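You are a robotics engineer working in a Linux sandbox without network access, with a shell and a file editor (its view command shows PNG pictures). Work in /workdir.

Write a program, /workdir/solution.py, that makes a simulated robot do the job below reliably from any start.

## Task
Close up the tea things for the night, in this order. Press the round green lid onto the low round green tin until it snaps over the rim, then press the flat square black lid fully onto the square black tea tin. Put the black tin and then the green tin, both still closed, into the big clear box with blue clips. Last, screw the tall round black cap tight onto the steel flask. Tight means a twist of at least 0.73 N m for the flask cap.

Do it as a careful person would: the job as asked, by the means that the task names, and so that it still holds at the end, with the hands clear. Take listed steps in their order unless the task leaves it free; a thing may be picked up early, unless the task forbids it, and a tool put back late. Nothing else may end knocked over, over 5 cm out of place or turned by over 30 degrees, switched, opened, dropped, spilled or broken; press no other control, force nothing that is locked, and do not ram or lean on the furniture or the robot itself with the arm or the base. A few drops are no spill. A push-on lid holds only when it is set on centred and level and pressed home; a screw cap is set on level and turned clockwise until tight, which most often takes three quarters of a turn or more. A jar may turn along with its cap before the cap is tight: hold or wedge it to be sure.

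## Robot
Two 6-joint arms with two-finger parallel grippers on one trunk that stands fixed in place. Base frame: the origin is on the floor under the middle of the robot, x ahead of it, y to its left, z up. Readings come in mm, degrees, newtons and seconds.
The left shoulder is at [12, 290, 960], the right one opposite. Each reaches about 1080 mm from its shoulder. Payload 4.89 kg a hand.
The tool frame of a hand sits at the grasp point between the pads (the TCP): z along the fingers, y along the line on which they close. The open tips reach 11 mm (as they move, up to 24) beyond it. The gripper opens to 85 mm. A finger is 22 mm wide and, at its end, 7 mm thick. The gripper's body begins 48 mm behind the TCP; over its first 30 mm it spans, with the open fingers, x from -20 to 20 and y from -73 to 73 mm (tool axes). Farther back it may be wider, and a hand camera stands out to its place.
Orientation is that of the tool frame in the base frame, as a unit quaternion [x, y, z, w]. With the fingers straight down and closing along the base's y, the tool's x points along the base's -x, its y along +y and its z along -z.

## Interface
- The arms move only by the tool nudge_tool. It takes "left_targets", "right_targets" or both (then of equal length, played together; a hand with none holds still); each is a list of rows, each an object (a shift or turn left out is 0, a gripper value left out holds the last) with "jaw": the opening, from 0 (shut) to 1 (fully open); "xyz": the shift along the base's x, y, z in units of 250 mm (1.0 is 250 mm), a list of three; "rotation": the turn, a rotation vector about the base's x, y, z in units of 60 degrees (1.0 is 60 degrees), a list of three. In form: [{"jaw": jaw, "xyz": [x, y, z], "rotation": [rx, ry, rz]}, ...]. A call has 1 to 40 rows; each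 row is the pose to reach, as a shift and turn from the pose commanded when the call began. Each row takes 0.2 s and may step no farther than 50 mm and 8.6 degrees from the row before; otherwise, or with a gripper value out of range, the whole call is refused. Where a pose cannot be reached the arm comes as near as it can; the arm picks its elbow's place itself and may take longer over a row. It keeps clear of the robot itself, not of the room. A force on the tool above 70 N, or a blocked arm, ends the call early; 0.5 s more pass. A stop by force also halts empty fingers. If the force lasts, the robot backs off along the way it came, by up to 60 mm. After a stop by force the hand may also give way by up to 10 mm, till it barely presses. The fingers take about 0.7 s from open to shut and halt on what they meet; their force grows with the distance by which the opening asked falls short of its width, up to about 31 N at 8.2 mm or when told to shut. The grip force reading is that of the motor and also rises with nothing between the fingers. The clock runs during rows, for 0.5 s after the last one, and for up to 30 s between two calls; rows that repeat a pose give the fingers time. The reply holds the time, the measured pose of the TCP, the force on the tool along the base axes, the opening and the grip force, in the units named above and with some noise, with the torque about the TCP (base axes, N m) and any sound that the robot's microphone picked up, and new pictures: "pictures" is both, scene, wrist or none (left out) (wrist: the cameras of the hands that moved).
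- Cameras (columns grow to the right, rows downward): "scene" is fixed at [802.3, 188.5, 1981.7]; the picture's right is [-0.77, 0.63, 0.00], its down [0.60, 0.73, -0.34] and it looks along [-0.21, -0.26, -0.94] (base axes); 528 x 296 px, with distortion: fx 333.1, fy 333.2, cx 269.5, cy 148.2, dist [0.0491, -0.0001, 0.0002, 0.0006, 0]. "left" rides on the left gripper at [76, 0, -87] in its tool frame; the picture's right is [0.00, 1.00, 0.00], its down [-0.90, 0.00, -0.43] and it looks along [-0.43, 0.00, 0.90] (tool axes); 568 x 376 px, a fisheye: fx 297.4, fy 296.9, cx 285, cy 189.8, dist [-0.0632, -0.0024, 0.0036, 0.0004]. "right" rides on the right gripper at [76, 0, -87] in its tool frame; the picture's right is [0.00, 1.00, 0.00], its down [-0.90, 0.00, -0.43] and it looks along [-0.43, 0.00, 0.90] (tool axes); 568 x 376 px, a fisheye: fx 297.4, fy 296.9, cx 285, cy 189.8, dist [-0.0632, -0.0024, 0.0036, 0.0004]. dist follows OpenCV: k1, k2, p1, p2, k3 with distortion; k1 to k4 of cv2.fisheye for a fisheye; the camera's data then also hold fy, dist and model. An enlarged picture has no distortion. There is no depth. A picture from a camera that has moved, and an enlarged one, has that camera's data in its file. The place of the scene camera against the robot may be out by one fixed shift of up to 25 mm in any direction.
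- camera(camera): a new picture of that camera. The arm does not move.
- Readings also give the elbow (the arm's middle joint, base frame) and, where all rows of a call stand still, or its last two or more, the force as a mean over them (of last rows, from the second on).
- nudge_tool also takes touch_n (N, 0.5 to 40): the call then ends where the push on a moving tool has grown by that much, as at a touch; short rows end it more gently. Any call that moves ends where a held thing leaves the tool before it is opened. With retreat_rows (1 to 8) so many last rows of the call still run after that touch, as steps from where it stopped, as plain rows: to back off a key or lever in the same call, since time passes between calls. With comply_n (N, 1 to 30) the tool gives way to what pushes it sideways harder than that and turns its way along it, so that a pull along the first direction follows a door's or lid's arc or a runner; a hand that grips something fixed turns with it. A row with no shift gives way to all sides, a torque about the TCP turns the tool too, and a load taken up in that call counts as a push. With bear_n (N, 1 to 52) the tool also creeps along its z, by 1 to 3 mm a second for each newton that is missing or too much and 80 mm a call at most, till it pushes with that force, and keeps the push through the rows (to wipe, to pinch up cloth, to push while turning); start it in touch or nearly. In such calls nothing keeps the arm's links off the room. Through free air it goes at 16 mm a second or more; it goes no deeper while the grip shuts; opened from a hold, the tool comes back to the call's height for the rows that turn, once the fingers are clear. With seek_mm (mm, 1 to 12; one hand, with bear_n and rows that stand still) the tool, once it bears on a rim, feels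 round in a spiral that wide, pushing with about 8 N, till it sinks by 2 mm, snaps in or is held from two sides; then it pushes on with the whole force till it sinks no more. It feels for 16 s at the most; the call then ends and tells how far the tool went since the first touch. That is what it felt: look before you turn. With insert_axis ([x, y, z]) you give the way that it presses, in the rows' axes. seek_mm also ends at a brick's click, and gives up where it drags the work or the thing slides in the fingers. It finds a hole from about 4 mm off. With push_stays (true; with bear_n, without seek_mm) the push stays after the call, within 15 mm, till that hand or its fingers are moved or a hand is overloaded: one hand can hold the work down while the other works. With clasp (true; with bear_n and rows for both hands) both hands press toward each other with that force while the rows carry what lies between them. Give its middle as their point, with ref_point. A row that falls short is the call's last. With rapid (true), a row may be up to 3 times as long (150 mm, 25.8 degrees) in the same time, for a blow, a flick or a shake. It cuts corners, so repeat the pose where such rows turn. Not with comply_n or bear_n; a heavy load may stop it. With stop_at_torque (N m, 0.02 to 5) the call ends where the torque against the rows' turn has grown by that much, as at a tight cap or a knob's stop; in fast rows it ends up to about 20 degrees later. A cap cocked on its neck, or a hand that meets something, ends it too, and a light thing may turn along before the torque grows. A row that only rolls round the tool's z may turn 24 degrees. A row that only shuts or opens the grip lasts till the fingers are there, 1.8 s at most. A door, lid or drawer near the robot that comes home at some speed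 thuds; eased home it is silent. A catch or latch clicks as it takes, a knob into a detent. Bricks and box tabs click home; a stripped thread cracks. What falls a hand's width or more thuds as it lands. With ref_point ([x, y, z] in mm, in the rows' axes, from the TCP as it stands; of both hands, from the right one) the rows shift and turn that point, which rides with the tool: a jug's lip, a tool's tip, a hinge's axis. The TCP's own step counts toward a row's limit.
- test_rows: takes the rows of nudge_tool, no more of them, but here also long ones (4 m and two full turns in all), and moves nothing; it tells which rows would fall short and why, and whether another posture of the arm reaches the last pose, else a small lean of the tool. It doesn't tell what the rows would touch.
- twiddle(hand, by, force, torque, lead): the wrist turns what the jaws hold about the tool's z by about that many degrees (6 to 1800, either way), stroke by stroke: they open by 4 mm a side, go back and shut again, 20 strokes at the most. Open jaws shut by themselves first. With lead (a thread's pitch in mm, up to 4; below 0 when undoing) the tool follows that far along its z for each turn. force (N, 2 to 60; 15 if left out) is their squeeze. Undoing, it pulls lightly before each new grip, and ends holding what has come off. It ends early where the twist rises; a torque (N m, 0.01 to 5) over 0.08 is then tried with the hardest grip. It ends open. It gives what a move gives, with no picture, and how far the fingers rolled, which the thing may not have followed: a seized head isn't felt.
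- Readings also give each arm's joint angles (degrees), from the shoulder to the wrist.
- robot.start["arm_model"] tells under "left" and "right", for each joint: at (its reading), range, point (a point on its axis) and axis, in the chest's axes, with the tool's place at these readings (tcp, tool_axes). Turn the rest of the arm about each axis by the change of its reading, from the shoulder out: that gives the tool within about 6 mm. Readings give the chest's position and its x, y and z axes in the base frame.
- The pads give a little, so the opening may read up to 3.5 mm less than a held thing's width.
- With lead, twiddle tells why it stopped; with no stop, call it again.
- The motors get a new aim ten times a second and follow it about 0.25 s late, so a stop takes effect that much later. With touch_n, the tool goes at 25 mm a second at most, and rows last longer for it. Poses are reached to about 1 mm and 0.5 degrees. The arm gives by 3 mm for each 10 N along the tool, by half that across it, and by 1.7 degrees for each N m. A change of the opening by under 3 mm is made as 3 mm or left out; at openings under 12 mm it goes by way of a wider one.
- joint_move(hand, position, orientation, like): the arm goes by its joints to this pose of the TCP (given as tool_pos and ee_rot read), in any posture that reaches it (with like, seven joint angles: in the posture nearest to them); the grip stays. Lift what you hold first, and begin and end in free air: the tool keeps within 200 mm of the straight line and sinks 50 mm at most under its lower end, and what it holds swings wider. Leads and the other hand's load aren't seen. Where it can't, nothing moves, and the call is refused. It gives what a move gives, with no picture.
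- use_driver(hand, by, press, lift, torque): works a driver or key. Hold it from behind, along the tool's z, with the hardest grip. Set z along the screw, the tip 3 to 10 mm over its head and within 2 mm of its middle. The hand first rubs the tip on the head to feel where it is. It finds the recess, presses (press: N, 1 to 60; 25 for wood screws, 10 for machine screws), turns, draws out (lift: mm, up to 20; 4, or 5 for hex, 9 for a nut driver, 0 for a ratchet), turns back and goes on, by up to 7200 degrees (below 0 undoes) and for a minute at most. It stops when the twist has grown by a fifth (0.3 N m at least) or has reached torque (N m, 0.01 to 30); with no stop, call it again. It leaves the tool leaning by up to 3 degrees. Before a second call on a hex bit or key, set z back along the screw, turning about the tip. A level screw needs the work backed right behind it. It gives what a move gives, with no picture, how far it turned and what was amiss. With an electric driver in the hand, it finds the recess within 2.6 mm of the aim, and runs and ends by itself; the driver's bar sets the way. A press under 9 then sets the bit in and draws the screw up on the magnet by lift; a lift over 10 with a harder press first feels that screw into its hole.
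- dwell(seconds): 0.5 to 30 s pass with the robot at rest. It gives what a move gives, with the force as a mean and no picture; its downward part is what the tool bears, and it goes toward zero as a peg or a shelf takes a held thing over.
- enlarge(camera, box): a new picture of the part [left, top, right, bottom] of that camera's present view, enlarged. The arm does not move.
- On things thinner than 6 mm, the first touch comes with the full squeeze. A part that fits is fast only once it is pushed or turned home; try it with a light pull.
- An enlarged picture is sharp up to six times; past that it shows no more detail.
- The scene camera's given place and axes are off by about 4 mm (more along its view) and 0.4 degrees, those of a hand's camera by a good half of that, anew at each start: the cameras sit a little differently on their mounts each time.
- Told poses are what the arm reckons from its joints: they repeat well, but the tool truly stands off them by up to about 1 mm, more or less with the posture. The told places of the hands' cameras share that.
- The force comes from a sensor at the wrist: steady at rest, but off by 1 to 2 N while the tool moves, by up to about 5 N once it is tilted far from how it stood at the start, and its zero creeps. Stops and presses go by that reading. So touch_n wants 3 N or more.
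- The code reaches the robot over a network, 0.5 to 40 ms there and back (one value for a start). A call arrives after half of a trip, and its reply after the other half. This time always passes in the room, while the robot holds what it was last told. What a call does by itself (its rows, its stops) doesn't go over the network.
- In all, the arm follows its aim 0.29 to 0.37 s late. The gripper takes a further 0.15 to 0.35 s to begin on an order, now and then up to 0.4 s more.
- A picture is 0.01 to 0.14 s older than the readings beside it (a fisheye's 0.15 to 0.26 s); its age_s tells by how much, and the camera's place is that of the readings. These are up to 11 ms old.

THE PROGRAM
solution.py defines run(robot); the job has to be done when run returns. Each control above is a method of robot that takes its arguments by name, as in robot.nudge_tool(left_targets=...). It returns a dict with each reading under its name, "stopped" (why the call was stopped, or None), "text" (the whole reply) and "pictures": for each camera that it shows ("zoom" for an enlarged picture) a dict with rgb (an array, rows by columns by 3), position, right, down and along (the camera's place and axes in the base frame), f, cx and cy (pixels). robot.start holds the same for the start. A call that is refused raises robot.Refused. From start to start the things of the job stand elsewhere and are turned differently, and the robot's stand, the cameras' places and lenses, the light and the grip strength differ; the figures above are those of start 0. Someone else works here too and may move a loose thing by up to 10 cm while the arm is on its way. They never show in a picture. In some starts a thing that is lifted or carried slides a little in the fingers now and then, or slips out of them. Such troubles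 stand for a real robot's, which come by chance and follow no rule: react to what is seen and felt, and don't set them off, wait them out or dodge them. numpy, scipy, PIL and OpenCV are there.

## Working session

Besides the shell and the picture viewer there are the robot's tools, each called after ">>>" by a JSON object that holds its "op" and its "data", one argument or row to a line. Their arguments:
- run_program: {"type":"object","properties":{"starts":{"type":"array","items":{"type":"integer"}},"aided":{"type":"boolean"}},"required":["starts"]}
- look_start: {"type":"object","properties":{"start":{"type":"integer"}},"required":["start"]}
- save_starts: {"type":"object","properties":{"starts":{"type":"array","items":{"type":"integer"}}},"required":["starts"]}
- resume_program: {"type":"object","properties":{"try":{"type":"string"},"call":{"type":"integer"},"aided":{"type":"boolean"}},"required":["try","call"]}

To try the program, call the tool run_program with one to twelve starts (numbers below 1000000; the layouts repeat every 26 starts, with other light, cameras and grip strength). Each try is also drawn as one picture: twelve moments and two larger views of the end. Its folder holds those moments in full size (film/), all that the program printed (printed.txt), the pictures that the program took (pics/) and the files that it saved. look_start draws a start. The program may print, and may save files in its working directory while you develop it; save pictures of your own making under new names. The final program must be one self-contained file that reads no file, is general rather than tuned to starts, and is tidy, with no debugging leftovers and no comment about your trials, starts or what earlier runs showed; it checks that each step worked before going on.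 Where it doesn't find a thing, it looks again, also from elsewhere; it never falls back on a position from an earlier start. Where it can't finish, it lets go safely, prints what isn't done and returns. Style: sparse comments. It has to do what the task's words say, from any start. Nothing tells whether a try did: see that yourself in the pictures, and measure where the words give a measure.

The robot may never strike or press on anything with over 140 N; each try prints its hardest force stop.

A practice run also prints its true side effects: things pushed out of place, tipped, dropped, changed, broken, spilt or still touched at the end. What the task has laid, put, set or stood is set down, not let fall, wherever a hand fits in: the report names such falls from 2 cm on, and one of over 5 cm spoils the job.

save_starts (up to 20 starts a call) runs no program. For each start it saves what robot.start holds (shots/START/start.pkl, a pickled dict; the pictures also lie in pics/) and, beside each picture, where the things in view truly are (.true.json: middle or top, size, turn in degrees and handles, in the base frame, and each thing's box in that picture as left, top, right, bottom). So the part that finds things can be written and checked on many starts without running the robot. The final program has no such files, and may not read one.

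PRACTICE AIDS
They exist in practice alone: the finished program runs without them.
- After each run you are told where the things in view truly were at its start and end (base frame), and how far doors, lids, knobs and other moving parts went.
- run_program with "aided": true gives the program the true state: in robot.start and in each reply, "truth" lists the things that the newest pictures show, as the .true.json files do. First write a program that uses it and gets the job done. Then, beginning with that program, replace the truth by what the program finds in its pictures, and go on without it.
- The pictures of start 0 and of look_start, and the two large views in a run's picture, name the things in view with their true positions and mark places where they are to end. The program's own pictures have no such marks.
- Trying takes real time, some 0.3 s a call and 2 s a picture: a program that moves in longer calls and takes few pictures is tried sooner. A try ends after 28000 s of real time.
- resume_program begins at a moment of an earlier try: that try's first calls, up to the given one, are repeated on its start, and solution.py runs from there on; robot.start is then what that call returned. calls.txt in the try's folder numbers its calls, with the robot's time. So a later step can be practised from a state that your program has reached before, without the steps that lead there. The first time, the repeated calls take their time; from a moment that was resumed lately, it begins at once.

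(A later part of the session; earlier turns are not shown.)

```bash
cd /workdir; cat src/70_job.py
```

```text
# ---------------------------------------------------------------- the job

TIGHT, TIGHT_ENOUGH = 0.95, 0.83
FLASK_BORNE = 2.8
ATTEMPTS = 5
PROBES = 1.3 * np.array([(0, 0), (-1, 0), (1, 0), (0, 1), (0, -1), (-1, 1), (1, -1), (1, 1), (-1, -1)])


class Job(Rig):

    def __init__(self, robot):
        super().__init__(robot)
        self.loose = set(KINDS) - {kind for kind in KINDS if kind.startswith("closed")}
        self.handled = set()
        self.flask_home, self.flask_hand = None, None

    # -- gripping and letting go

    def back_off(self, hand, distance):
        self.body.follow(hand, [backed(self.body.aim[hand], distance)], 18)

    def let_go(self, hand):
        self.holds.pop(hand, None)
        self.body.jaws(hand, OPEN)
        self.body.aim[hand] = self.body.pose(hand)

    def grasp(self, hand, name, grip, run_up, force):
        """From `run_up` away, move in on a thing and grip it; tells whether it is between the pads."""
        body, thing, start = self.body, self.things[name], backed(grip, run_up)
        self.go(hand, start)
        body.settle(hand, start)
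        body.feel(hand, (grip - start)[:3], force)
        short = np.linalg.norm(body.pose(hand)[:3] - grip[:3])
        if short < 2.5 and abs(body.jaws(hand, 0) - 2 * thing.body.half_y) < 3:
            return True
        self.let_go(hand)
        self.back_off(hand, run_up - short)
        return False

    def lift(self, hand, name, height):
        """Raise a gripped thing; tells whether it came along."""
        thing = self.things[name]
        self.holds[hand] = Hold(name, thing, self.body.pose(hand))
        self.handled.add(name)
        try:
            self.body.follow(hand, [raised(self.body.aim[hand], height)], 10)
        except Trouble:
            self.let_go(hand)
            self.back_off(hand, SIDE_RUN_UP if name == "flask" else 25)
            return False
        del self.things[name]
        return True

    def grip_from_above(self, hand, name, pitch, near=None):
        under = [n for n, t in self.things.items() if n != "box" and t.beside(self.things[name].xy) < 0]
        for _ in range(3):
            grip = self.access(hand, grips(self.things[name], pitch), self.things[name], under, near)
            self.locate(hand, name, raised(grip, 70))
            thing = self.things[name]
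            grip = self.access(hand, grips(thing, pitch), thing, under, self.body.aim[hand])
            if self.grasp(hand, name, grip, KINDS[thing.kind].depth + 12, 4):
                return
        raise Trouble(f"the {name} can't be gripped")

    def take(self, hand, name, pitch, near=None):
        for _ in range(4):
            self.grip_from_above(hand, name, pitch, near)
            if self.lift(hand, name, self.world.run_up(self.things[name]) + 15):
                return
        raise Trouble(f"the {name} keeps slipping out of the fingers")

    def hover(self, hand, goal, onto=None, near=None):
        """Bring the held thing over its goal; gives the pose that stands it there."""
        hold, run_up = self.holds[hand], self.world.run_up(goal)
        pose = self.access(hand, hold.placings(goal), goal, [onto], self.body.aim[hand] if near is None else near)
        self.go(hand, raised(pose, run_up))
        self.look(hand)
        pose = self.access(hand, hold.placings(goal), goal, [onto], pose)
        self.go(hand, raised(pose, run_up))
        return pose

    def lower(self, hand, pose):
        """Come down on a pose from above it; gives how far above it the hand was stopped."""
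        body = self.body
        body.settle(hand, np.r_[pose[:2], body.aim[hand][2], pose[3:]])
        for height, step in ((20, 5.0), (-12, 1.1)):
            drop = body.aim[hand][2] - pose[2] - height
            if drop > 5 and body.feel(hand, -drop * UP, 4, step):
                return body.pose(hand)[2] - pose[2]
        return -np.inf

    def leave(self, hand, foot=None):
        """Let go of the held thing where it stands, and draw back clear of it."""
        hold = self.holds[hand]
        thing = hold.thing(self.body.pose(hand))
        self.things[hold.name] = thing = thing if foot is None else replace(thing, foot=foot)
        self.let_go(hand)
        rise = KINDS[thing.kind].depth + max(self.world.run_up(thing) - thing.body.height, 0) + 20
        self.back_off(hand, SIDE_RUN_UP if hold.name == "flask" else rise)

    def set_down(self, hand, spot):
        if not -8 < self.lower(hand, self.hover(hand, spot)) < 20:
            self.back_off(hand, 25)
            raise Trouble(f"the {spot.kind} does not come to stand on the bench")
        self.leave(hand, BENCH)

    def fetch(self, name, goal, onto=None):
        """Take a thing with the hand that can bring it to the goal. Where no grip serves both ends,
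        set it down on the way first, or else stand the flask aside."""
        for _ in range(4):
            _, hand, pitch = self.world.carry(name, goal, onto)
            if hand is not None:
                self.park(other(hand))
                self.take(hand, name, pitch)
                return hand
            spot = self.world.relay(name, goal, onto)
            if spot is not None:
                self.set_down(self.fetch(name, spot), spot)
            else:
                self.stand_flask_aside([self.things[name], goal], [name, onto])
        raise Trouble(f"the {name} can't be brought to its place")

    def set_on(self, hand, vessel, above, near=None):
        """Bring the held cover down onto its vessel until it snaps or is at most `above` its seat.
        Where it catches on the rim, try a little to each side."""
        body, hold, snaps = self.body, self.holds[hand], self.body.snaps
        goal = seat(self.things[vessel], COVERS[vessel])
        self.locate(hand, vessel, raised(self.access(hand, hold.placings(goal), goal, [vessel], near), 90))
        goal = seat(self.things[vessel], COVERS[vessel])
        pose = self.hover(hand, goal, vessel, near)
        for aside in PROBES:
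            if any(aside):
                body.follow(hand, [raised(body.aim[hand], 4)], 10)
                pose = self.access(hand, hold.placings(goal), goal, [vessel], pose)
            proud = self.lower(hand, pose + np.r_[turn2(pose[3]) @ aside, 0, 0, 0, 0])
            if proud > above:
                self.look(hand)
                proud = hold.thing(body.pose(hand)).foot - goal.foot
            if body.snaps > snaps or -6 < proud <= above:
                return
            if proud < 0:
                break
        self.back_off(hand, 35)
        raise Trouble(f"the {COVERS[vessel]} does not go onto the {vessel}")

    def press(self, hand, name):
        """Press the middle of a thing's top with the shut fingers; gives how much higher it is than expected."""
        body, thing = self.body, self.things[name]
        options = [self.world.access(hand, presses(thing, pitch), thing, [name], near=body.aim[hand])
                   for pitch in PITCHES]
        room, pose = max(options, key=lambda option: option[0] - abs(option[1][4]))
        if room < LEAST_ROOM:
            raise Trouble(f"the {hand} hand has no room to press on the {name}")
        self.go(hand, raised(pose, 20))
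        body.jaws(hand, 0)
        body.feel(hand, -26 * UP, 4, 2.5)
        if body.pose(hand)[2] - pose[2] < 6:
            body.feel(hand, -24 * UP, 24, 1.5)
        proud = body.pose(hand)[2] - pose[2]
        self.back_off(hand, 20)
        body.jaws(hand, OPEN)
        return proud

    def approach(self, name):
        """Find a thing's exact place with a hand that gets at it; gives that hand."""
        hand = self.world.carry(name, self.things[name])[1] or "left"
        self.park(other(hand))
        self.locate(hand, name)
        return hand

    def right_cover(self, name):
        """A cover that has been handled may have fallen upside down; then the fingertips sink into it."""
        if name in self.handled and name in self.things and self.press(self.approach(name), name) < -6:
            self.turn_over(name)

    def turn_over(self, name):
        if self.world.turnover(name)[0] < LEAST_ROOM + 2:
            spot = self.world.elsewhere(name, lambda world: world.turnover(name)[0] >= FAIR_ROOM)
            self.set_down(self.fetch(name, spot), spot)
        _, hand, poses = self.world.turnover(name)
        self.park(other(hand))
        self.locate(hand, name, raised(poses[0], TURN_RISE))
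        room, _, poses = self.world.turnover(name, [hand])
        for grip, rest in (poses[:2], poses[2:]):
            if room < LEAST_ROOM or not self.grasp(hand, name, grip, TURN_RISE, 4):
                raise Trouble(f"the {name} can't be turned over")
            self.body.follow(hand, [raised(grip, 40), raised(rest, 30)], 14)
            self.lower(hand, rest)
            self.let_go(hand)
            self.back_off(hand, TURN_RISE)

    # -- the tins

    def close_tin(self, tin):
        lid = COVERS[tin]
        self.right_cover(lid)
        for _ in range(3):
            if lid in self.things:
                hand = self.lay_lid(tin)
                self.locate(hand, tin, raised(self.body.aim[hand], 40))
            else:
                hand = self.approach(tin)
            proud = self.press(hand, tin)
            if abs(proud) <= 2.5:
                self.loose.discard(lid)
                return
            self.things[tin] = thing = replace(self.things[tin], kind=tin)
            self.things[lid] = replace(seat(thing, lid), foot=seat(thing, lid).foot + max(proud, 0))
        raise Trouble(f"the {lid} does not go home")

    def lay_lid(self, tin):
        """Set a tin's lid on it and push it down; gives the hand that did."""
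        lid, snaps = COVERS[tin], self.body.snaps
        hand = self.fetch(lid, seat(self.things[tin], lid), tin)
        self.set_on(hand, tin, 5, self.body.aim[hand])
        if self.body.snaps == snaps:
            self.body.feel(hand, -10 * UP, 10, 1.2)
        self.leave(hand)
        self.things[tin] = closed(self.things[tin])
        del self.things[lid]
        return hand

    def stow_tin(self, tin):
        if self.floor is None:
            hand = min(HANDS, key=lambda h: np.linalg.norm(self.things["box"].xy - shoulder(h)))
            self.park(other(hand))
            self.study_box(hand)
        place = self.world.box_spot(tin, self.floor)
        hand = self.fetch(tin, self.world.in_box(tin, place))
        goal = self.world.in_box(tin, place)
        pose = self.access(hand, self.holds[hand].placings(goal), goal, [], self.body.aim[hand])
        self.go(hand, raised(pose, self.world.run_up(goal) + 30))
        self.follow_box(self.look(hand, "box"))
        goal = self.world.in_box(tin, place)
        above = self.lower(hand, self.hover(hand, goal))
        if not -8 < above < 20:
            self.back_off(hand, self.world.run_up(goal) - max(above, -10))
            self.floor = None
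            raise Trouble(f"the {tin} does not come to stand in the box")
        self.leave(hand)
        self.locate(hand, "box", self.body.aim[hand])
        self.locate(hand, tin, self.body.aim[hand])
        if not self.world.boxed(self.things[tin]):
            raise Trouble(f"the {tin} is not in the box")
        self.loose.discard(tin)

    # -- the flask

    def hold_flask(self, hand):
        self.park(other(hand))
        for _ in range(3):
            flask = self.things["flask"]
            grip = self.access(hand, side_grips(flask), flask, ["flask"])
            self.locate(hand, "flask", raised(grip, 150))
            flask = self.things["flask"]
            grip = self.access(hand, side_grips(flask), flask, ["flask"])
            self.go(hand, backed(grip, SIDE_RUN_UP))
            seen, quality = refine([self.look(hand)], flask, (4, 2, 1.2))
            across = turn2(grip[3])[:, 1] @ (seen.xy - flask.xy)
            if quality > 0.4 and abs(across) < 3 and self.grasp(hand, "flask", grip, SIDE_RUN_UP, 3):
                self.flask_hand, self.flask_home = hand, self.flask_home or flask
                return
        raise Trouble("the flask can't be gripped")

    def carry_flask(self, hand, grip):
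        """Carry the gripped flask just above the bench, in short legs, until the hand is over this grip
        or no longer bears its weight, and stand it. Tells whether it hung free all the way."""
        body = self.body
        empty = body.weight(hand)
        if not self.lift(hand, "flask", 18):
            return False
        legs = list(sampled(self.way(hand, np.r_[grip[:2], body.aim[hand][2], grip[3:]], 40), 22)[1:])
        while (hanging := body.weight(hand) - empty > FLASK_BORNE) and legs:
            body.follow(hand, [legs.pop(0)], 14)
        if hanging and not body.feel(hand, -30 * UP, 4, 2.0):
            raise Trouble("the flask does not come to stand on the bench")
        if hanging:
            self.things["flask"] = replace(self.holds[hand].thing(body.pose(hand)), foot=BENCH)
            self.renew_grip(hand)
        else:
            self.leave(hand, BENCH)
        return hanging

    def renew_grip(self, hand):
        """Let the flask settle, and grip it again at the usual height."""
        self.let_go(hand)
        aim = self.body.aim[hand]
        self.body.follow(hand, [np.r_[aim[:2], BENCH + FLASK_GRIP, aim[3:]]], 10)
        if abs(self.body.jaws(hand, 0) - 2 * self.things["flask"].body.half_y) > 3:
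            raise Trouble("the flask is not between the pads")

    def move_flask(self, hand, spot, choose_grip):
        """Bring the flask to a spot, and end up holding it there."""
        for _ in range(10):
            if self.body.width(hand) > OPEN - 2:
                self.hold_flask(hand)
            if np.linalg.norm(spot.xy - self.things["flask"].xy) < 10 or self.carry_flask(hand, choose_grip()):
                return
        raise Trouble("the flask keeps slipping in the fingers")

    def release_flask(self, hand):
        if self.body.width(hand) < OPEN - 2:
            self.let_go(hand)
            self.back_off(hand, SIDE_RUN_UP)

    def stand_flask_aside(self, places, without):
        """Move the flask to where it lets a hand get at these places."""
        hand = self.flask_hand or max(HANDS, key=lambda h: self.world.flask_access(h)[0])
        spot = self.world.elsewhere("flask", lambda world: world.flask_access(hand)[0] >= FAIR_ROOM
                                    and all(world.in_reach(place, without) for place in places))
        self.move_flask(hand, spot, lambda: self.world.changed("flask", spot).flask_access(hand)[1])
        self.release_flask(hand)

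    def cap_flask(self):
        self.right_cover("cap")
        holder, grip, spot = self.world.flask_station([self.flask_hand] if self.flask_hand else HANDS)
        turner = other(holder)

        def cap_in_reach(world, room=FAIR_ROOM):
            return world.changed("flask", spot).cap_room(turner, grip) >= room

        if not cap_in_reach(self.world, LEAST_ROOM):
            aside = self.world.elsewhere("cap", cap_in_reach)
            self.set_down(self.fetch("cap", aside), aside)
        self.hold_flask(holder)
        _, grip, spot = self.world.flask_station([holder])
        self.move_flask(holder, spot, lambda: grip)
        wound = make_pose(spot.xy, 0, stroke_limits(turner, spot.xy)[0])
        if "cap" in self.things:
            self.take(turner, "cap", 0, wound)
            self.set_on(turner, "flask", 8, wound)
        else:
            self.grip_from_above(turner, "flask", 0, wound)
        self.tighten(turner)
        self.back_off(turner, 45)

    def tighten(self, hand):
        """Turn the gripped cap clockwise, stroke by stroke, until it is tight."""
        body = self.body
        axis = self.holds[hand].thing(body.pose(hand)).xy if hand in self.holds else body.pose(hand)[:2]
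        high, low = stroke_limits(hand, axis)
        idle = body.readings[f"{hand}_moment"][2]

        def turn(angles, **options):
            at = body.aim[hand]
            poses = [np.r_[axis + turn2(-a) @ (at[:2] - axis), at[2], at[3] - a, at[4:]] for a in angles]
            return body.play(hand, poses, **options)

        def make_room(angle):
            if body.aim[hand][3] - low < angle:
                self.let_go(hand)
                pose = make_pose(axis, grips(self.things["flask"], 0)[0, 2], high)
                body.follow(hand, [pose])
                body.settle(hand, pose)
                if abs(body.jaws(hand, 0) - 2 * KINDS["cap"].body.half_y) > 3:
                    raise Trouble("the cap is not between the pads")

        def binds():
            angles = np.arange(4, min(body.aim[hand][3] - low, 100), 4)
            return turn(angles, bear_n=5, stop_at_torque=0.25)["stopped"]

        if hand in self.holds:
            start = body.aim[hand][3]
            if binds():
                turn(np.arange(-4, body.aim[hand][3] - start - 12, -4))
                self.back_off(hand, 35)
                raise Trouble("the cap binds before it is down")
            del self.holds[hand]
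            self.things["flask"] = closed(self.things["flask"])
            self.loose.discard("cap")
        for _ in range(10):
            make_room(25)
            if binds():
                break
        most, twists = 0.0, 0
        while most < TIGHT and twists < 26:
            make_room(3)
            most, twists = max(most, turn([1.5, 3, 3])[f"{hand}_moment"][2] - idle), twists + 1
        self.let_go(hand)
        if most < TIGHT_ENOUGH:
            self.back_off(hand, 45)
            raise Trouble(f"the cap is only as tight as {most:.2f} N m")

    def put_flask_back(self):
        hand, home = self.flask_hand, replace(self.flask_home, kind="closed flask")

        def unturning_grip():
            spin = wrap(self.body.aim[hand][3] + home.yaw - self.things["flask"].yaw)
            poses = side_grips(home)
            return self.access(hand, poses[np.argsort(np.abs(poses[:, 3] - spin))[:5]], home, ["flask"])

        self.park(other(hand))
        if np.linalg.norm(home.xy - self.things["flask"].xy) > 15:
            if self.body.width(hand) < OPEN - 2:
                self.renew_grip(hand)
            self.move_flask(hand, home, unturning_grip)
        self.release_flask(hand)

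    # -- the whole

    def make_safe(self):
        """Set down what is held, open the hands and bring them clear."""
        for hand in HANDS:
            hold = self.holds.get(hand)
            if hold is not None and self.body.width(hand) > 60:
                if hold.name == "flask":
                    self.body.feel(hand, -100 * UP, 4, 2.5)
                    self.leave(hand, BENCH)
                else:
                    self.set_down(hand, replace(hold.origin, foot=BENCH))
            elif self.body.width(hand) < OPEN - 2:
                self.let_go(hand)
                self.back_off(hand, SIDE_RUN_UP if self.body.aim[hand][4] > 60 else 50)
        for hand in sorted(HANDS, key=lambda h: -self.body.aim[h][2]):
            self.park(hand)

    def perform(self, step):
        """Do a step; after trouble, take stock and try again."""
        for attempt in range(ATTEMPTS):
            try:
                if attempt or self.world.fence is None:
                    self.make_safe()
                    self.survey(sorted(self.loose))
                    if self.world.fence is None:
                        self.world.mark_out()
                step()
                return True
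            except Trouble as trouble:
                print(f"Trouble: {trouble}.")
        return False


def run(robot):
    job = Job(robot)
    steps = [("closing the green tin", lambda: job.close_tin("green tin")),
             ("closing the black tin", lambda: job.close_tin("black tin")),
             ("putting the black tin into the box", lambda: job.stow_tin("black tin")),
             ("putting the green tin into the box", lambda: job.stow_tin("green tin")),
             ("screwing the cap onto the flask", job.cap_flask),
             ("putting the flask back", job.put_flask_back)]
    while steps and job.perform(steps[0][1]):
        del steps[0]
    try:
        job.make_safe()
    except Trouble as trouble:
        print(f"The hands may not be clear: {trouble}.")
    print("Not done: " + ", ".join(text for text, _ in steps) + "." if steps else "Done.")
```

```bash
cd /workdir; cat src/40_vision.py
```

```text
# ---------------------------------------------------------------- pictures

LENS = np.array([76.0, 0.0, -87.0])
LENS_AXES = np.array([[0, 1, 0], [-0.902, 0, -0.432], [-0.432, 0, 0.902]])


class View:
    """A hand camera's picture. `mount` is the camera's estimated error: a turn (degrees) and a shift."""

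    def __init__(self, picture, mount, opening):
        self.camera, self.mount = picture, mount
        self.position = np.asarray(picture["position"], float)
        self.axes = np.array([picture["right"], picture["down"], picture["along"]], float)
        self.colour = cv2.GaussianBlur(picture["rgb"].astype(np.float32), (0, 0), 0.7)
        self.tone = np.log(self.colour + 14)
        slope = np.hypot(cv2.Sobel(self.tone, -1, 1, 0), cv2.Sobel(self.tone, -1, 0, 1)) / 8
        self.contrast = np.sqrt((slope ** 2).mean(2))
        self.free = np.zeros(self.contrast.shape, np.uint8)
        self.free[2:-2, 2:-2] = 1
        rows, columns = np.indices(self.free.shape)
        self.free[np.hypot(columns - picture["cx"], rows - picture["cy"]) > 0.94 * picture["f"]] = 0
        links = [(0, s * y, z, 15) for s in (-1, 1) for y, z in ((opening / 2 + 4, -30), (38, -42), (26, -55))]
        for ball in np.concatenate([*hand_balls(opening), links]):
            if ball[2] > -75:
                centre = self.position + LENS_AXES @ (ball[:3] - LENS) @ self.axes
                radius = picture["f"] * (ball[3] + 1.5) / np.linalg.norm(centre - self.position)
                cv2.circle(self.free, np.int32(self.project(centre)).tolist(), int(radius), 0, -1)

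    def project(self, points, mount=None):
        mount = self.mount if mount is None else mount
        axes = Rotation.from_rotvec(mount[:3], degrees=True).as_matrix() @ self.axes
        x, y, z = np.moveaxis((points - self.position) @ axes.T + mount[3:], -1, 0)
        c, k = self.camera, self.camera["dist"]
        r = np.hypot(x, y) + 1e-9
        t = np.minimum(np.arctan2(r, z), 1.3)
        scale = t * (1 + t * t * (k[0] + t * t * (k[1] + t * t * (k[2] + t * t * k[3])))) / r
        return np.stack([c["cx"] + c["f"] * x * scale, c["cy"] + c["fy"] * y * scale], -1)

    @staticmethod
    def read(image, pixels):
        pixels = pixels.astype(np.float32)
        return cv2.remap(image, pixels[..., 0], pixels[..., 1], cv2.INTER_LINEAR)

    def hide(self, points):
        """Mask what lies behind these points' hull."""
        cv2.fillConvexPoly(self.free, cv2.convexHull(np.int32(self.project(points))), 0)


def colour_match(name, rgb, around):
    """How well a mean colour, and the grey level around it, fit a kind of thing (0 to 1)."""
    red, green, blue = np.moveaxis(rgb, -1, 0)
    total = red + green + blue + 12
    greenness = (green - np.maximum(red, blue)) / total
    chroma = (rgb.max(-1) - rgb.min(-1)) / total
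    shade = total / (3 * around + 12)
    if name == "green":
        return np.clip((greenness - 0.025) / 0.05, 0, 1)
    plain = np.clip((0.075 - greenness) / 0.03, 0, 1) * np.clip((0.26 - chroma) / 0.08, 0, 1)
    if name == "black":
        return plain * np.clip((0.9 - shade) / 0.25, 0, 1)
    return plain * np.clip((1.35 - shade) / 0.4, 0, 1) if name == "hollow" else plain


def search(views, kind, low, high, cell=2.5, foot=BENCH, best=4):
    """The likeliest places of a kind of thing in a region, as (score, Thing): where the pictures,
    laid into the plane of its rim, show that rim and its colour."""
    rim, colour = KINDS[kind].rim, KINDS[kind].colour
    half = int(math.hypot(rim.half_x, rim.half_y) / cell) + 8
    xs, ys = (np.arange(a - half * cell, b + half * cell, cell) for a, b in zip(low, high))
    plane = np.stack(np.broadcast_arrays(xs[:, None], ys, foot + rim.height), -1)
    grid = np.arange(-half, half + 1) * cell
    radius = np.hypot(*np.meshgrid(grid, grid))

    def blend(image, kernel):
        return cv2.filter2D(image, -1, (kernel / kernel.sum()).astype(np.float32), borderType=cv2.BORDER_CONSTANT)

    edges, seen = np.zeros(plane.shape[:2] + (2,), np.float32), np.zeros(plane.shape[:2], np.float32)
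    match, weight = seen.copy(), seen.copy()
    for view in views:
        pixels = view.project(plane)
        free = cv2.erode(view.read(view.free, pixels), np.ones((3, 3))).astype(np.float32)
        if not free.any():
            continue
        pixel = np.linalg.norm(view.position - plane.mean((0, 1))) / view.camera["f"]
        tone = view.read(cv2.GaussianBlur(view.tone, (0, 0), max(0.3, 0.4 * cell / pixel)), pixels)
        gx, gy = cv2.Sobel(tone, -1, 0, 1), cv2.Sobel(tone, -1, 1, 0)
        doubled = np.stack([(gx * gx - gy * gy).sum(2), (2 * gx * gy).sum(2)], -1)
        contrast = cv2.dilate(view.contrast, np.ones((int(cell / pixel) + 1,) * 2))
        strength = view.read(contrast ** 2 / (contrast ** 2 + 0.03 ** 2), pixels)
        edges += doubled * (free * strength / (np.linalg.norm(doubled, axis=2) + 1e-6))[..., None]
        seen += free
        inside, ring = radius < 0.8 * rim.half_y, abs(radius - rim.half_x - 14) < 6
        rgb, cover = view.read(view.colour, pixels) * free[..., None], blend(free, inside)
        around = blend(rgb.mean(2), ring) / (blend(free, ring) + 1e-3)
        match += cover * colour_match(colour, blend(rgb, inside) / (cover[..., None] + 1e-3), around)
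        weight += cover
    match = np.maximum(match, 0) / np.maximum(weight, 0.3)

    period = 90 if rim.half_x == rim.half_y else 180
    yaws = [0.0] if rim.round else np.arange(-period / 2, period / 2, 3.0 if period == 180 else 6.0)
    lines = [rim, KINDS[kind].hem] if colour == "clear" else [rim]
    points, normals = np.concatenate([line.outline(int(16 * (rim.half_x + rim.half_y) / cell)) for line in lines], 1)
    scores = []
    for yaw in yaws:
        at = tuple(np.round(points @ turn2(yaw).T / cell + half).astype(int).T)
        facing = 2 * (np.arctan2(normals[:, 1], normals[:, 0]) + math.radians(yaw))
        kernels = np.zeros((3, len(grid), len(grid)), np.float32)
        for kernel, values in zip(kernels, (np.cos(facing), np.sin(facing), 1.0)):
            np.add.at(kernel, at, values / len(points))
        along, across, cover = (cv2.filter2D(image, -1, kernel, borderType=cv2.BORDER_CONSTANT)
                                for image, kernel in zip((edges[..., 0], edges[..., 1], seen), kernels))
        scores.append((along + across) / np.maximum(cover + 0.15 * (len(views) - 1), 0.7))
    scores = np.array(scores)[:, half:-half, half:-half]
    peak = scores.max(0) * match[half:-half, half:-half]
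    found = []
    for _ in range(best):
        i, j = np.unravel_index(peak.argmax(), peak.shape)
        if peak[i, j] <= 0:
            break
        found.append((float(peak[i, j]), Thing(kind, xs[half + i], ys[half + j], yaws[scores[:, i, j].argmax()], foot)))
        cv2.circle(peak, (int(j), int(i)), int(35 / cell), 0, -1)
    return found


def outline_points(kind, turn, top, eye, count=120):
    """The sharpest edges of a thing whose rim has this turn (a matrix) and middle, in the thing's own
    axes: the rim, or the hem where a cover's wall faces the eye, or the flanks for an eye below the
    rim. Also their outward normals and their directions."""
    spec, eye = KINDS[kind], (eye - top) @ turn
    if eye[2] < 0:
        radius = spec.body.half_x
        opening = math.degrees(math.acos(radius / np.linalg.norm(eye[:2])))
        flanks = [np.r_[turn2(side * opening) @ eye[:2] / np.linalg.norm(eye[:2]), 0] for side in (-1, 1)]
        normals = np.repeat(flanks, count // 2, axis=0)
        heights = np.tile(np.linspace(50, 220, count // 2), 2) - spec.rim.height
        return radius * normals + heights[:, None] * UP, normals, np.tile(UP, (count, 1))
    points, normals = (np.c_[a, np.zeros(count)] for a in spec.rim.outline(count))
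    if spec.hem is not None:
        drop, flare = spec.rim.height - spec.hem.height, spec.hem.half_x - spec.rim.half_x
        hem = np.c_[spec.hem.outline(count)[0], np.full(count, -drop)]
        if spec.colour == "clear":
            points, normals = np.r_[points, hem], np.r_[normals, normals]
        else:
            facing = ((eye - points) * normals).sum(1) > -eye[2] * flare / drop
            points[facing] = hem[facing]
    return points, normals, np.cross(UP, normals)


def find_edges(view, points, normals, tangents, reach, dark):
    """For each point, the pixel of the best edge within `reach` mm across the outline, the direction
    across it, a weight that is 0 where no edge shows, and whether the point is in sight."""
    pixels = view.project(points)
    tangent = view.project(points + tangents) - pixels
    across = tangent[:, ::-1] * [1, -1] / np.linalg.norm(tangent, axis=1, keepdims=True)
    scale = ((view.project(points + normals) - pixels) * across).sum(1)
    across *= np.sign(scale)[:, None]
    span = max(1.5, reach * np.median(np.abs(scale)))
    offsets = np.arange(-math.ceil(span) - 3, math.ceil(span) + 3.01, 0.25)
    probes = pixels[:, None] + offsets[:, None] * across[:, None]
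    sideways = 0.9 * across[:, None, ::-1] * [1, -1]
    profile = sum(view.read(view.tone, probes + k * sideways) for k in (-1, 0, 1)) / 3
    slope = 4 * gaussian_filter1d(profile, 2.0, axis=1, order=1)
    power = np.sqrt((slope ** 2).mean(2))
    peaks = (power >= np.roll(power, 1, 1)) & (power > np.roll(power, -1, 1)) & (np.abs(offsets) <= span)
    if dark:
        peaks &= slope.sum(2) > 0
    merit = peaks * np.sqrt(power) * np.exp(-0.5 * (offsets / span) ** 2)
    row, at = np.arange(len(points)), np.clip(merit.argmax(1), 1, len(offsets) - 2)
    before, here, after = (power[row, at + k] for k in (-1, 0, 1))
    offset = offsets[at] + 0.125 * np.clip((before - after) / np.minimum(before - 2 * here + after, -1e-9), -1, 1)
    visible = view.read(view.free, pixels[None])[0] > 0
    weight = visible * merit.any(1) * np.clip((here - 0.012) / 0.04, 0, 1)
    return pixels + offset[:, None] * across, across, weight, visible


def fit_outline(views, kind, place, start, spread, reaches=(5.0, 2.5, 1.2), own_mounts=False):
    """Fit parameters so that a thing's outline lies on the pictures' edges. `place` makes the turn and
    the middle of its top face of them; `spread` is how far each may plausibly be from `start`. With
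    `own_mounts` the last six are the camera's mount. Gives them, and the share of the outline that fits."""
    start, spread = np.array(start, float), np.array(spread, float)
    params = start.copy()
    for reach in reaches:
        turn, top = place(params)
        found = []
        for view in views:
            if own_mounts:
                view.mount = params[-6:]
            points, normals, tangents = outline_points(kind, turn, top, view.position)
            dark = KINDS[kind].colour == "black" and view.position[2] > top[2]
            edges = find_edges(view, points @ turn.T + top, normals @ turn.T, tangents @ turn.T, reach, dark)
            found.append((view, points, *edges))

        def misses(p):
            turn, top = place(p)
            return np.concatenate([((view.project(points @ turn.T + top, p[-6:] if own_mounts else None) - edges)
                                    * across).sum(1) for view, points, edges, across, _, _ in found])

        weight, visible = (np.concatenate([f[i] for f in found]) for i in (4, 5))
        soft = 0.6 * reach

        def residuals(p):
            miss = misses(p)
            return np.r_[0.4 * weight * miss / np.sqrt(1 + (miss / soft) ** 2) ** 0.8, (p - start) / spread]

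        params = least_squares(residuals, params, x_scale=np.minimum(spread, 1.0), max_nfev=15).x
    fits = (weight > 0.2) & (np.abs(misses(params)) < 1.3)
    return params, fits.sum() / max(visible.sum(), 0.5 * len(visible))


def turn3(yaw, tilt_x=0.0, tilt_y=0.0):
    return Rotation.from_euler("ZXY", [yaw, tilt_x, tilt_y], degrees=True).as_matrix()


def refine(views, thing, reaches=(5.0, 2.5, 1.2), depth_error=0.3):
    """The exact place of a standing thing, and how well its outline fits."""
    spread = [20, 20, depth_error, 0.01 if thing.rim.round else 20]
    shifts = [(0, 0)]
    if thing.kind == "box":  # its rim's two edges are easily taken for each other
        shifts, reaches = np.mgrid[-7:8:7, -7:8:7].reshape(2, -1).T, (3.5, 2.0, 1.2)
    fits = [fit_outline(views, thing.kind, lambda p: (turn3(p[3]), p[:3]),
                        [*(thing.rim_middle + [dx, dy, 0]), thing.yaw], spread, reaches) for dx, dy in shifts]
    params, quality = max(fits, key=lambda fit: fit[1])
    return thing.at(params, yaw=params[3], foot=params[2] - thing.rim.height), quality


class Floor:
    """What lies on the box's floor, told by the edges in pictures of it."""

    def __init__(self, views, box):
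        self.grid = np.mgrid[-128:129:2, -78:79:2].transpose(1, 2, 0).astype(float)
        plane = np.dstack([box.xy + self.grid @ turn2(box.yaw).T, np.full(self.grid.shape[:2], BOX_FLOOR + 6)])
        self.edges = np.zeros(self.grid.shape[:2], complex)
        for view in views:
            pixels = view.project(plane)
            tone = view.read(cv2.GaussianBlur(view.tone, (0, 0), 1.0), pixels).mean(2)
            slope = (cv2.Sobel(tone, -1, 0, 1) + 1j * cv2.Sobel(tone, -1, 1, 0)) / 8
            free = cv2.erode(view.read(view.free, pixels), np.ones((3, 3)))
            self.edges += free * slope ** 2 / (np.abs(slope) ** 2 + 0.08 ** 2) / len(views)

    def cost(self, place, tin):
        """How bad a place is. A tall tin wants bare floor out of the way; a low one may also rest on
        one layer of things that bears it on all sides."""
        offsets = self.grid - place
        inside = tin.distance(offsets[..., 0], offsets[..., 1]) < 0
        edges, offsets = self.edges[inside], offsets[inside]
        cover = np.abs(edges).mean()
        if tin.height > 2 * tin.half_x:
            return cover - 0.001 * np.linalg.norm(place)
        weakest = min(np.abs(edges[offsets @ turn2(angle)[:, 0] > 0.45 * tin.half_x]).mean()
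                      for angle in range(0, 360, 45))
        return min(cover, 0.15 + 2 * (cover - abs(edges.mean())) - weakest) + 0.0005 * np.linalg.norm(place)
```

```bash
cd /workdir; cat src/60_sight.py; cat dev/h_flip.py; cat build.sh devbuild.sh dev/sum.sh dev/tr.sh
```

```text
# ---------------------------------------------------------------- looking

SEARCH_LOW, SEARCH_HIGH = (250, -480), (1120, 650)
OVERVIEWS = [[(430, 230, 1300, 0, 0), (680, 210, 1300, 0, 15), (790, 120, 1340, -165, -35)],
             [(560, 400, 1330, -40, 10), (560, 20, 1330, 0, 20), (720, 300, 1350, -150, -30)]]


class Rig:
    """The two arms and their cameras among the things."""

    def __init__(self, robot):
        self.body, self.world = Body(robot), World()
        self.things = self.world.things
        self.holds, self.mounts, self.floor = {}, {}, None

    def space(self, hand, **options):
        load = self.holds[hand].hull() if hand in self.holds else None
        return self.world.space(hand, self.body.pose(other(hand)), load, **options)

    def access(self, hand, poses, thing, without, near=None):
        room, pose = self.world.access(hand, poses, thing, without, self.body.pose(other(hand)), near)
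        if room < LEAST_ROOM - 2:
            raise Trouble(f"the {hand} hand has no room at the {thing.kind}")
        return pose

    def way(self, hand, pose, climb_cost):
        way = Router(self.space(hand), self.body.aim[hand], pose, climb_cost).find()
        if way is None:
            raise Trouble(f"the {hand} arm has no clear way")
        return way

    def go(self, hand, pose):
        climb_cost, step = (4, 26) if hand in self.holds else (0, 42)
        self.body.follow(hand, self.way(hand, pose, climb_cost)[1:], step)

    def park(self, hand):
        if leg_length(self.body.aim[hand], PARKED[hand]) > 20:
            self.go(hand, PARKED[hand])

    def look(self, hand, name=None):
        """A picture, with what is held and what may stand in front of the named thing masked out."""
        picture = self.body.call("camera", camera=hand)["pictures"][hand]
        view = View(picture, self.mounts.get(hand, np.zeros(6)), self.body.width(hand))
        if hand in self.holds:
            pose = self.body.pose(hand)
            self.check_hold(self.holds[hand], pose, view)
            view.hide(pose[:3] + rotation(pose).apply(self.holds[hand].hull()))
        if name is not None:
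            level = self.things[name].rim_middle[2]
            for neighbour in self.things.keys() - {name, "box"}:
                if self.things[neighbour].top > level + 10:
                    view.hide(self.things[neighbour].hull(above=level))
        return view

    @staticmethod
    def check_hold(hold, pose, view):
        """Measure how far a held thing has slid down, or else how it has tipped, between the pads."""
        axes, (turn, middle) = rotation(pose).as_matrix(), hold.as_gripped

        def in_tool(p):
            return turn3(0, 0, p[2]) @ turn, middle - p[0] * turn[:, 2] + [p[1], 0, 0]

        def place(p):
            turn, middle = in_tool(p)
            return axes @ turn, pose[:3] + axes @ (middle + [0, p[3], 0])

        for spread, least in (([6, 0.01, 0.01, 0.5], 0.55), ([6, 4, 6, 0.5], 0.8)):
            fits = [fit_outline([view], hold.origin.kind, place, [slid, 0, 0, 0], spread, (5, 2.5, 1.0))
                    for slid in (0, 7, 14)]
            params, quality = max(fits, key=lambda fit: fit[1] - 0.01 * np.abs(fit[0]).sum())
            if quality > least:
                hold.turn, hold.middle = in_tool(params * (np.abs(params) > 1.5))
                return

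    def survey(self, names):
        """Look over the bench with both hands and find the named things."""
        views = []
        for overview in OVERVIEWS:
            for hand in reversed(HANDS):
                self.park(other(hand))
                side = mirror(hand)[1]
                for x, y, z, spin, pitch in overview:
                    self.go(hand, make_pose((x, side * y), z, side * spin, pitch))
                    views.append(self.look(hand))
            found = self.identify(views, names)
            missing = [name for name in names if name not in found]
            if not missing:
                break
        for name in names:
            self.things.pop(name, None)
        self.things.update({name: thing for name, thing in found.items() if thing is not None})
        if missing:
            raise Trouble(f"the {missing[0]} is nowhere to be seen")

    def identify(self, views, names):
        """The things by name. A cover that sits on its vessel is None."""
        def candidates(kind):
            return search(views, kind, SEARCH_LOW, SEARCH_HIGH, cell=3.0)

        def apart(thing, others):
            return all(t.beside(thing.xy) > 20 for t in others if t and "box" not in (t.kind, thing.kind))

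        known = [thing for name, thing in self.things.items() if name not in names]
        kinds = {name: "closed " + name if name in COVERS and COVERS[name] not in names else name for name in names}
        found = {}
        scored = [(score, name, thing) for name in names for score, thing in candidates(kinds[name])]
        for score, name, thing in sorted(scored, key=lambda entry: -entry[0]):
            least = 0.2 if name in COVERS else 0.3
            if score > least and name not in found and apart(thing, [*known, *found.values()]):
                found[name] = thing
        for vessel, cover in COVERS.items():
            if cover in names and not (vessel in found and cover in found):
                others = known + [thing for name, thing in found.items() if name not in (vessel, cover)]
                for score, thing in candidates("closed " + vessel):
                    if score > 0.4 and apart(thing, others):
                        found[vessel], found[cover] = thing, None
                        break
        return found

    def recognise(self, view, name):
        """The thing as one picture shows it near its old place, or None."""
        thing, best, best_merit = self.things[name], None, 0.0
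        neighbours = [t for n, t in self.things.items() if "box" not in (n, name) and t.beside(thing.xy) > 10]
        level_known = view.mount.any() and (name == "box" or thing.foot == BENCH and not self.world.boxed(thing))
        for score, guess in search([view], thing.kind, thing.xy - 140, thing.xy + 140, 2.0, thing.foot, 3):
            if score > max(0.25, best_merit) and all(t.beside(guess.xy) > 10 for t in neighbours):
                guess, quality = refine([view], guess, depth_error=0.3 if level_known else 4.0)
                if quality > (0.6 if name == "box" else 0.7) and score * quality > best_merit:
                    best, best_merit = replace(guess, yaw=thing.yaw) if thing.body.round else guess, score * quality
        return replace(best, foot=thing.foot) if best and (level_known or not view.mount.any()) else best

    def locate(self, hand, name, near=None):
        """Find a thing's exact place from close by; if it is gone, look from farther off."""
        if hand not in self.mounts:
            self.calibrate(hand)
        thing, wide = self.things[name], False
        if near is None:
            near = make_pose(thing.xy, thing.top + 80, middle_spin(hand, thing.xy))
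        for _ in range(5):
            aside = near + [*(self.things[name].xy - thing.xy), 0, 0, 0, 0]
            self.go(hand, self.world.viewpoint(self.space(hand), name, aside, 2.0 if wide else 1.0, hold=self.holds.get(hand)))
            view = self.look(hand, name)
            seen = self.recognise(view, name)
            if seen is None and wide:
                break
            if seen is not None:
                shift, self.things[name] = np.linalg.norm(seen.xy - self.things[name].xy), seen
                if shift < 25 and not wide:
                    return view
            wide = seen is None
        raise Trouble(f"the {name} is not where it was seen")

    def calibrate(self, hand):
        """Find how the camera sits on its mount, from views of one low thing from several sides."""
        low = [name for name in self.things if self.things[name].top < BENCH + 60 and self.things[name].foot == BENCH]
        name = min(low or ["flask"], key=lambda n: abs(np.linalg.norm(self.things[n].xy - shoulder(hand)) - 550))
        self.mounts[hand] = np.zeros(6)
        try:
            views = [self.locate(hand, name)]
            thing, first = self.things[name], self.body.aim[hand]
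            for spin, scale, high in ((95, 1.0, True), (0, 1.6, False), (-95, 1.0, False)):
                self.go(hand, self.world.viewpoint(self.space(hand), name, first + [0, 0, 0, spin, 0, 0], scale, high))
                views.append(self.look(hand, name))
            height = thing.rim_middle[2]
            params, quality = fit_outline(
                views, thing.kind, lambda p: (turn3(p[2]), np.r_[p[:2], height]),
                [thing.x, thing.y, thing.yaw, *np.zeros(6)], [20, 20, 0.01 if thing.rim.round else 20, *[0.3] * 3, *[2.5] * 3],
                (8, 5, 2.5, 1.2, 0.8), own_mounts=True)
            if quality < 0.75:
                raise Trouble(f"the views of the {name} do not agree")
        except Trouble:
            del self.mounts[hand]
            raise
        self.mounts[hand], self.things[name] = params[3:], thing.at(params, yaw=params[2])

    def follow_box(self, view):
        """Take the box's new place from a partial view of it, if it has clearly been moved."""
        box, seen = self.things["box"], self.recognise(view, "box")
        if seen and np.linalg.norm(seen.xy - box.xy) > 12 and refine([view], box)[1] < 0.55:
            self.things["box"] = seen

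    def study_box(self, hand):
        """Measure the box and see what lies in it."""
        box = self.things["box"]
        spin = box.yaw + (90 if hand == "right" else -90)
        views = [self.locate(hand, "box", make_pose(box.xy, box.top + 120, spin - turn)) for turn in (0, spin)]
        self.things["box"] = replace(refine(views, self.things["box"])[0], foot=BENCH)
        self.floor = Floor(views, self.things["box"])

# harness: turn the covers upside down first
_perform = Job.perform
def _flip_first(self, step):
    if self.world.fence is None:
        self.make_safe(); self.survey(sorted(self.loose)); self.world.mark_out()
        for name in ('green lid', 'black lid', 'cap'):
            try: self.turn_over(name)
            except Trouble as t: print('harness:', t); self.make_safe()
            self.handled.add(name)
        self.make_safe()
        try: self.survey(sorted(self.loose))
        except Trouble as t: print('harness:', t)
    return _perform(self, step)
Job.perform = _flip_first
#!/bin/bash
cd /workdir; cat src/[0-9]*.py > solution.py
#!/bin/bash
cd /workdir; cat src/[0-9]*.py dev/trace.py > solution.py; python -m py_compile solution.py
#!/bin/bash
# one-line digest of each run of a batch
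for d in /workdir/runs/$1_*; do t=$d/trace.txt
echo "== $(basename $d): snaps $(grep -c snap $t); lower $(grep -E 'lower +-> ' $t | awk '{printf "%.1f ", $NF}'); press $(grep -E 'press +-> ' $t | awk '{printf "%.1f ", $NF}'); Mz $(awk '/tighten (right|left)/{on=1} /put_flask_back/{on=0} on' $t | grep -o "Mz[-0-9.]*" | tr -d 'Mz' | sort -g | tail -1)"
grep -E "carry_flask +-> False|grasp +-> False|lift +-> False|recognise.*-> None|left the tool|thud|crack|Trouble|Not done|SLID|MOVED" $t | sed 's/  */ /g' | cut -c1-150 | head -${N:-8}
done
#!/bin/bash
# usage: tr.sh run from to  (call numbers)
awk -v a=${2:-0} -v b=${3:-99999} '{n=$2; sub("#","",n); if ($2 !~ /^#/) {if (on) print; next}; on=(n+0>=a && n+0<=b); if (on) print}' /workdir/runs/$1*/trace.txt | sed 's/the force on the tool changed by as much as was asked/TOUCH/; s/ (left hand)//; s/ (right hand)//; s/  */ /g' | cut -c1-${W:-200}
```

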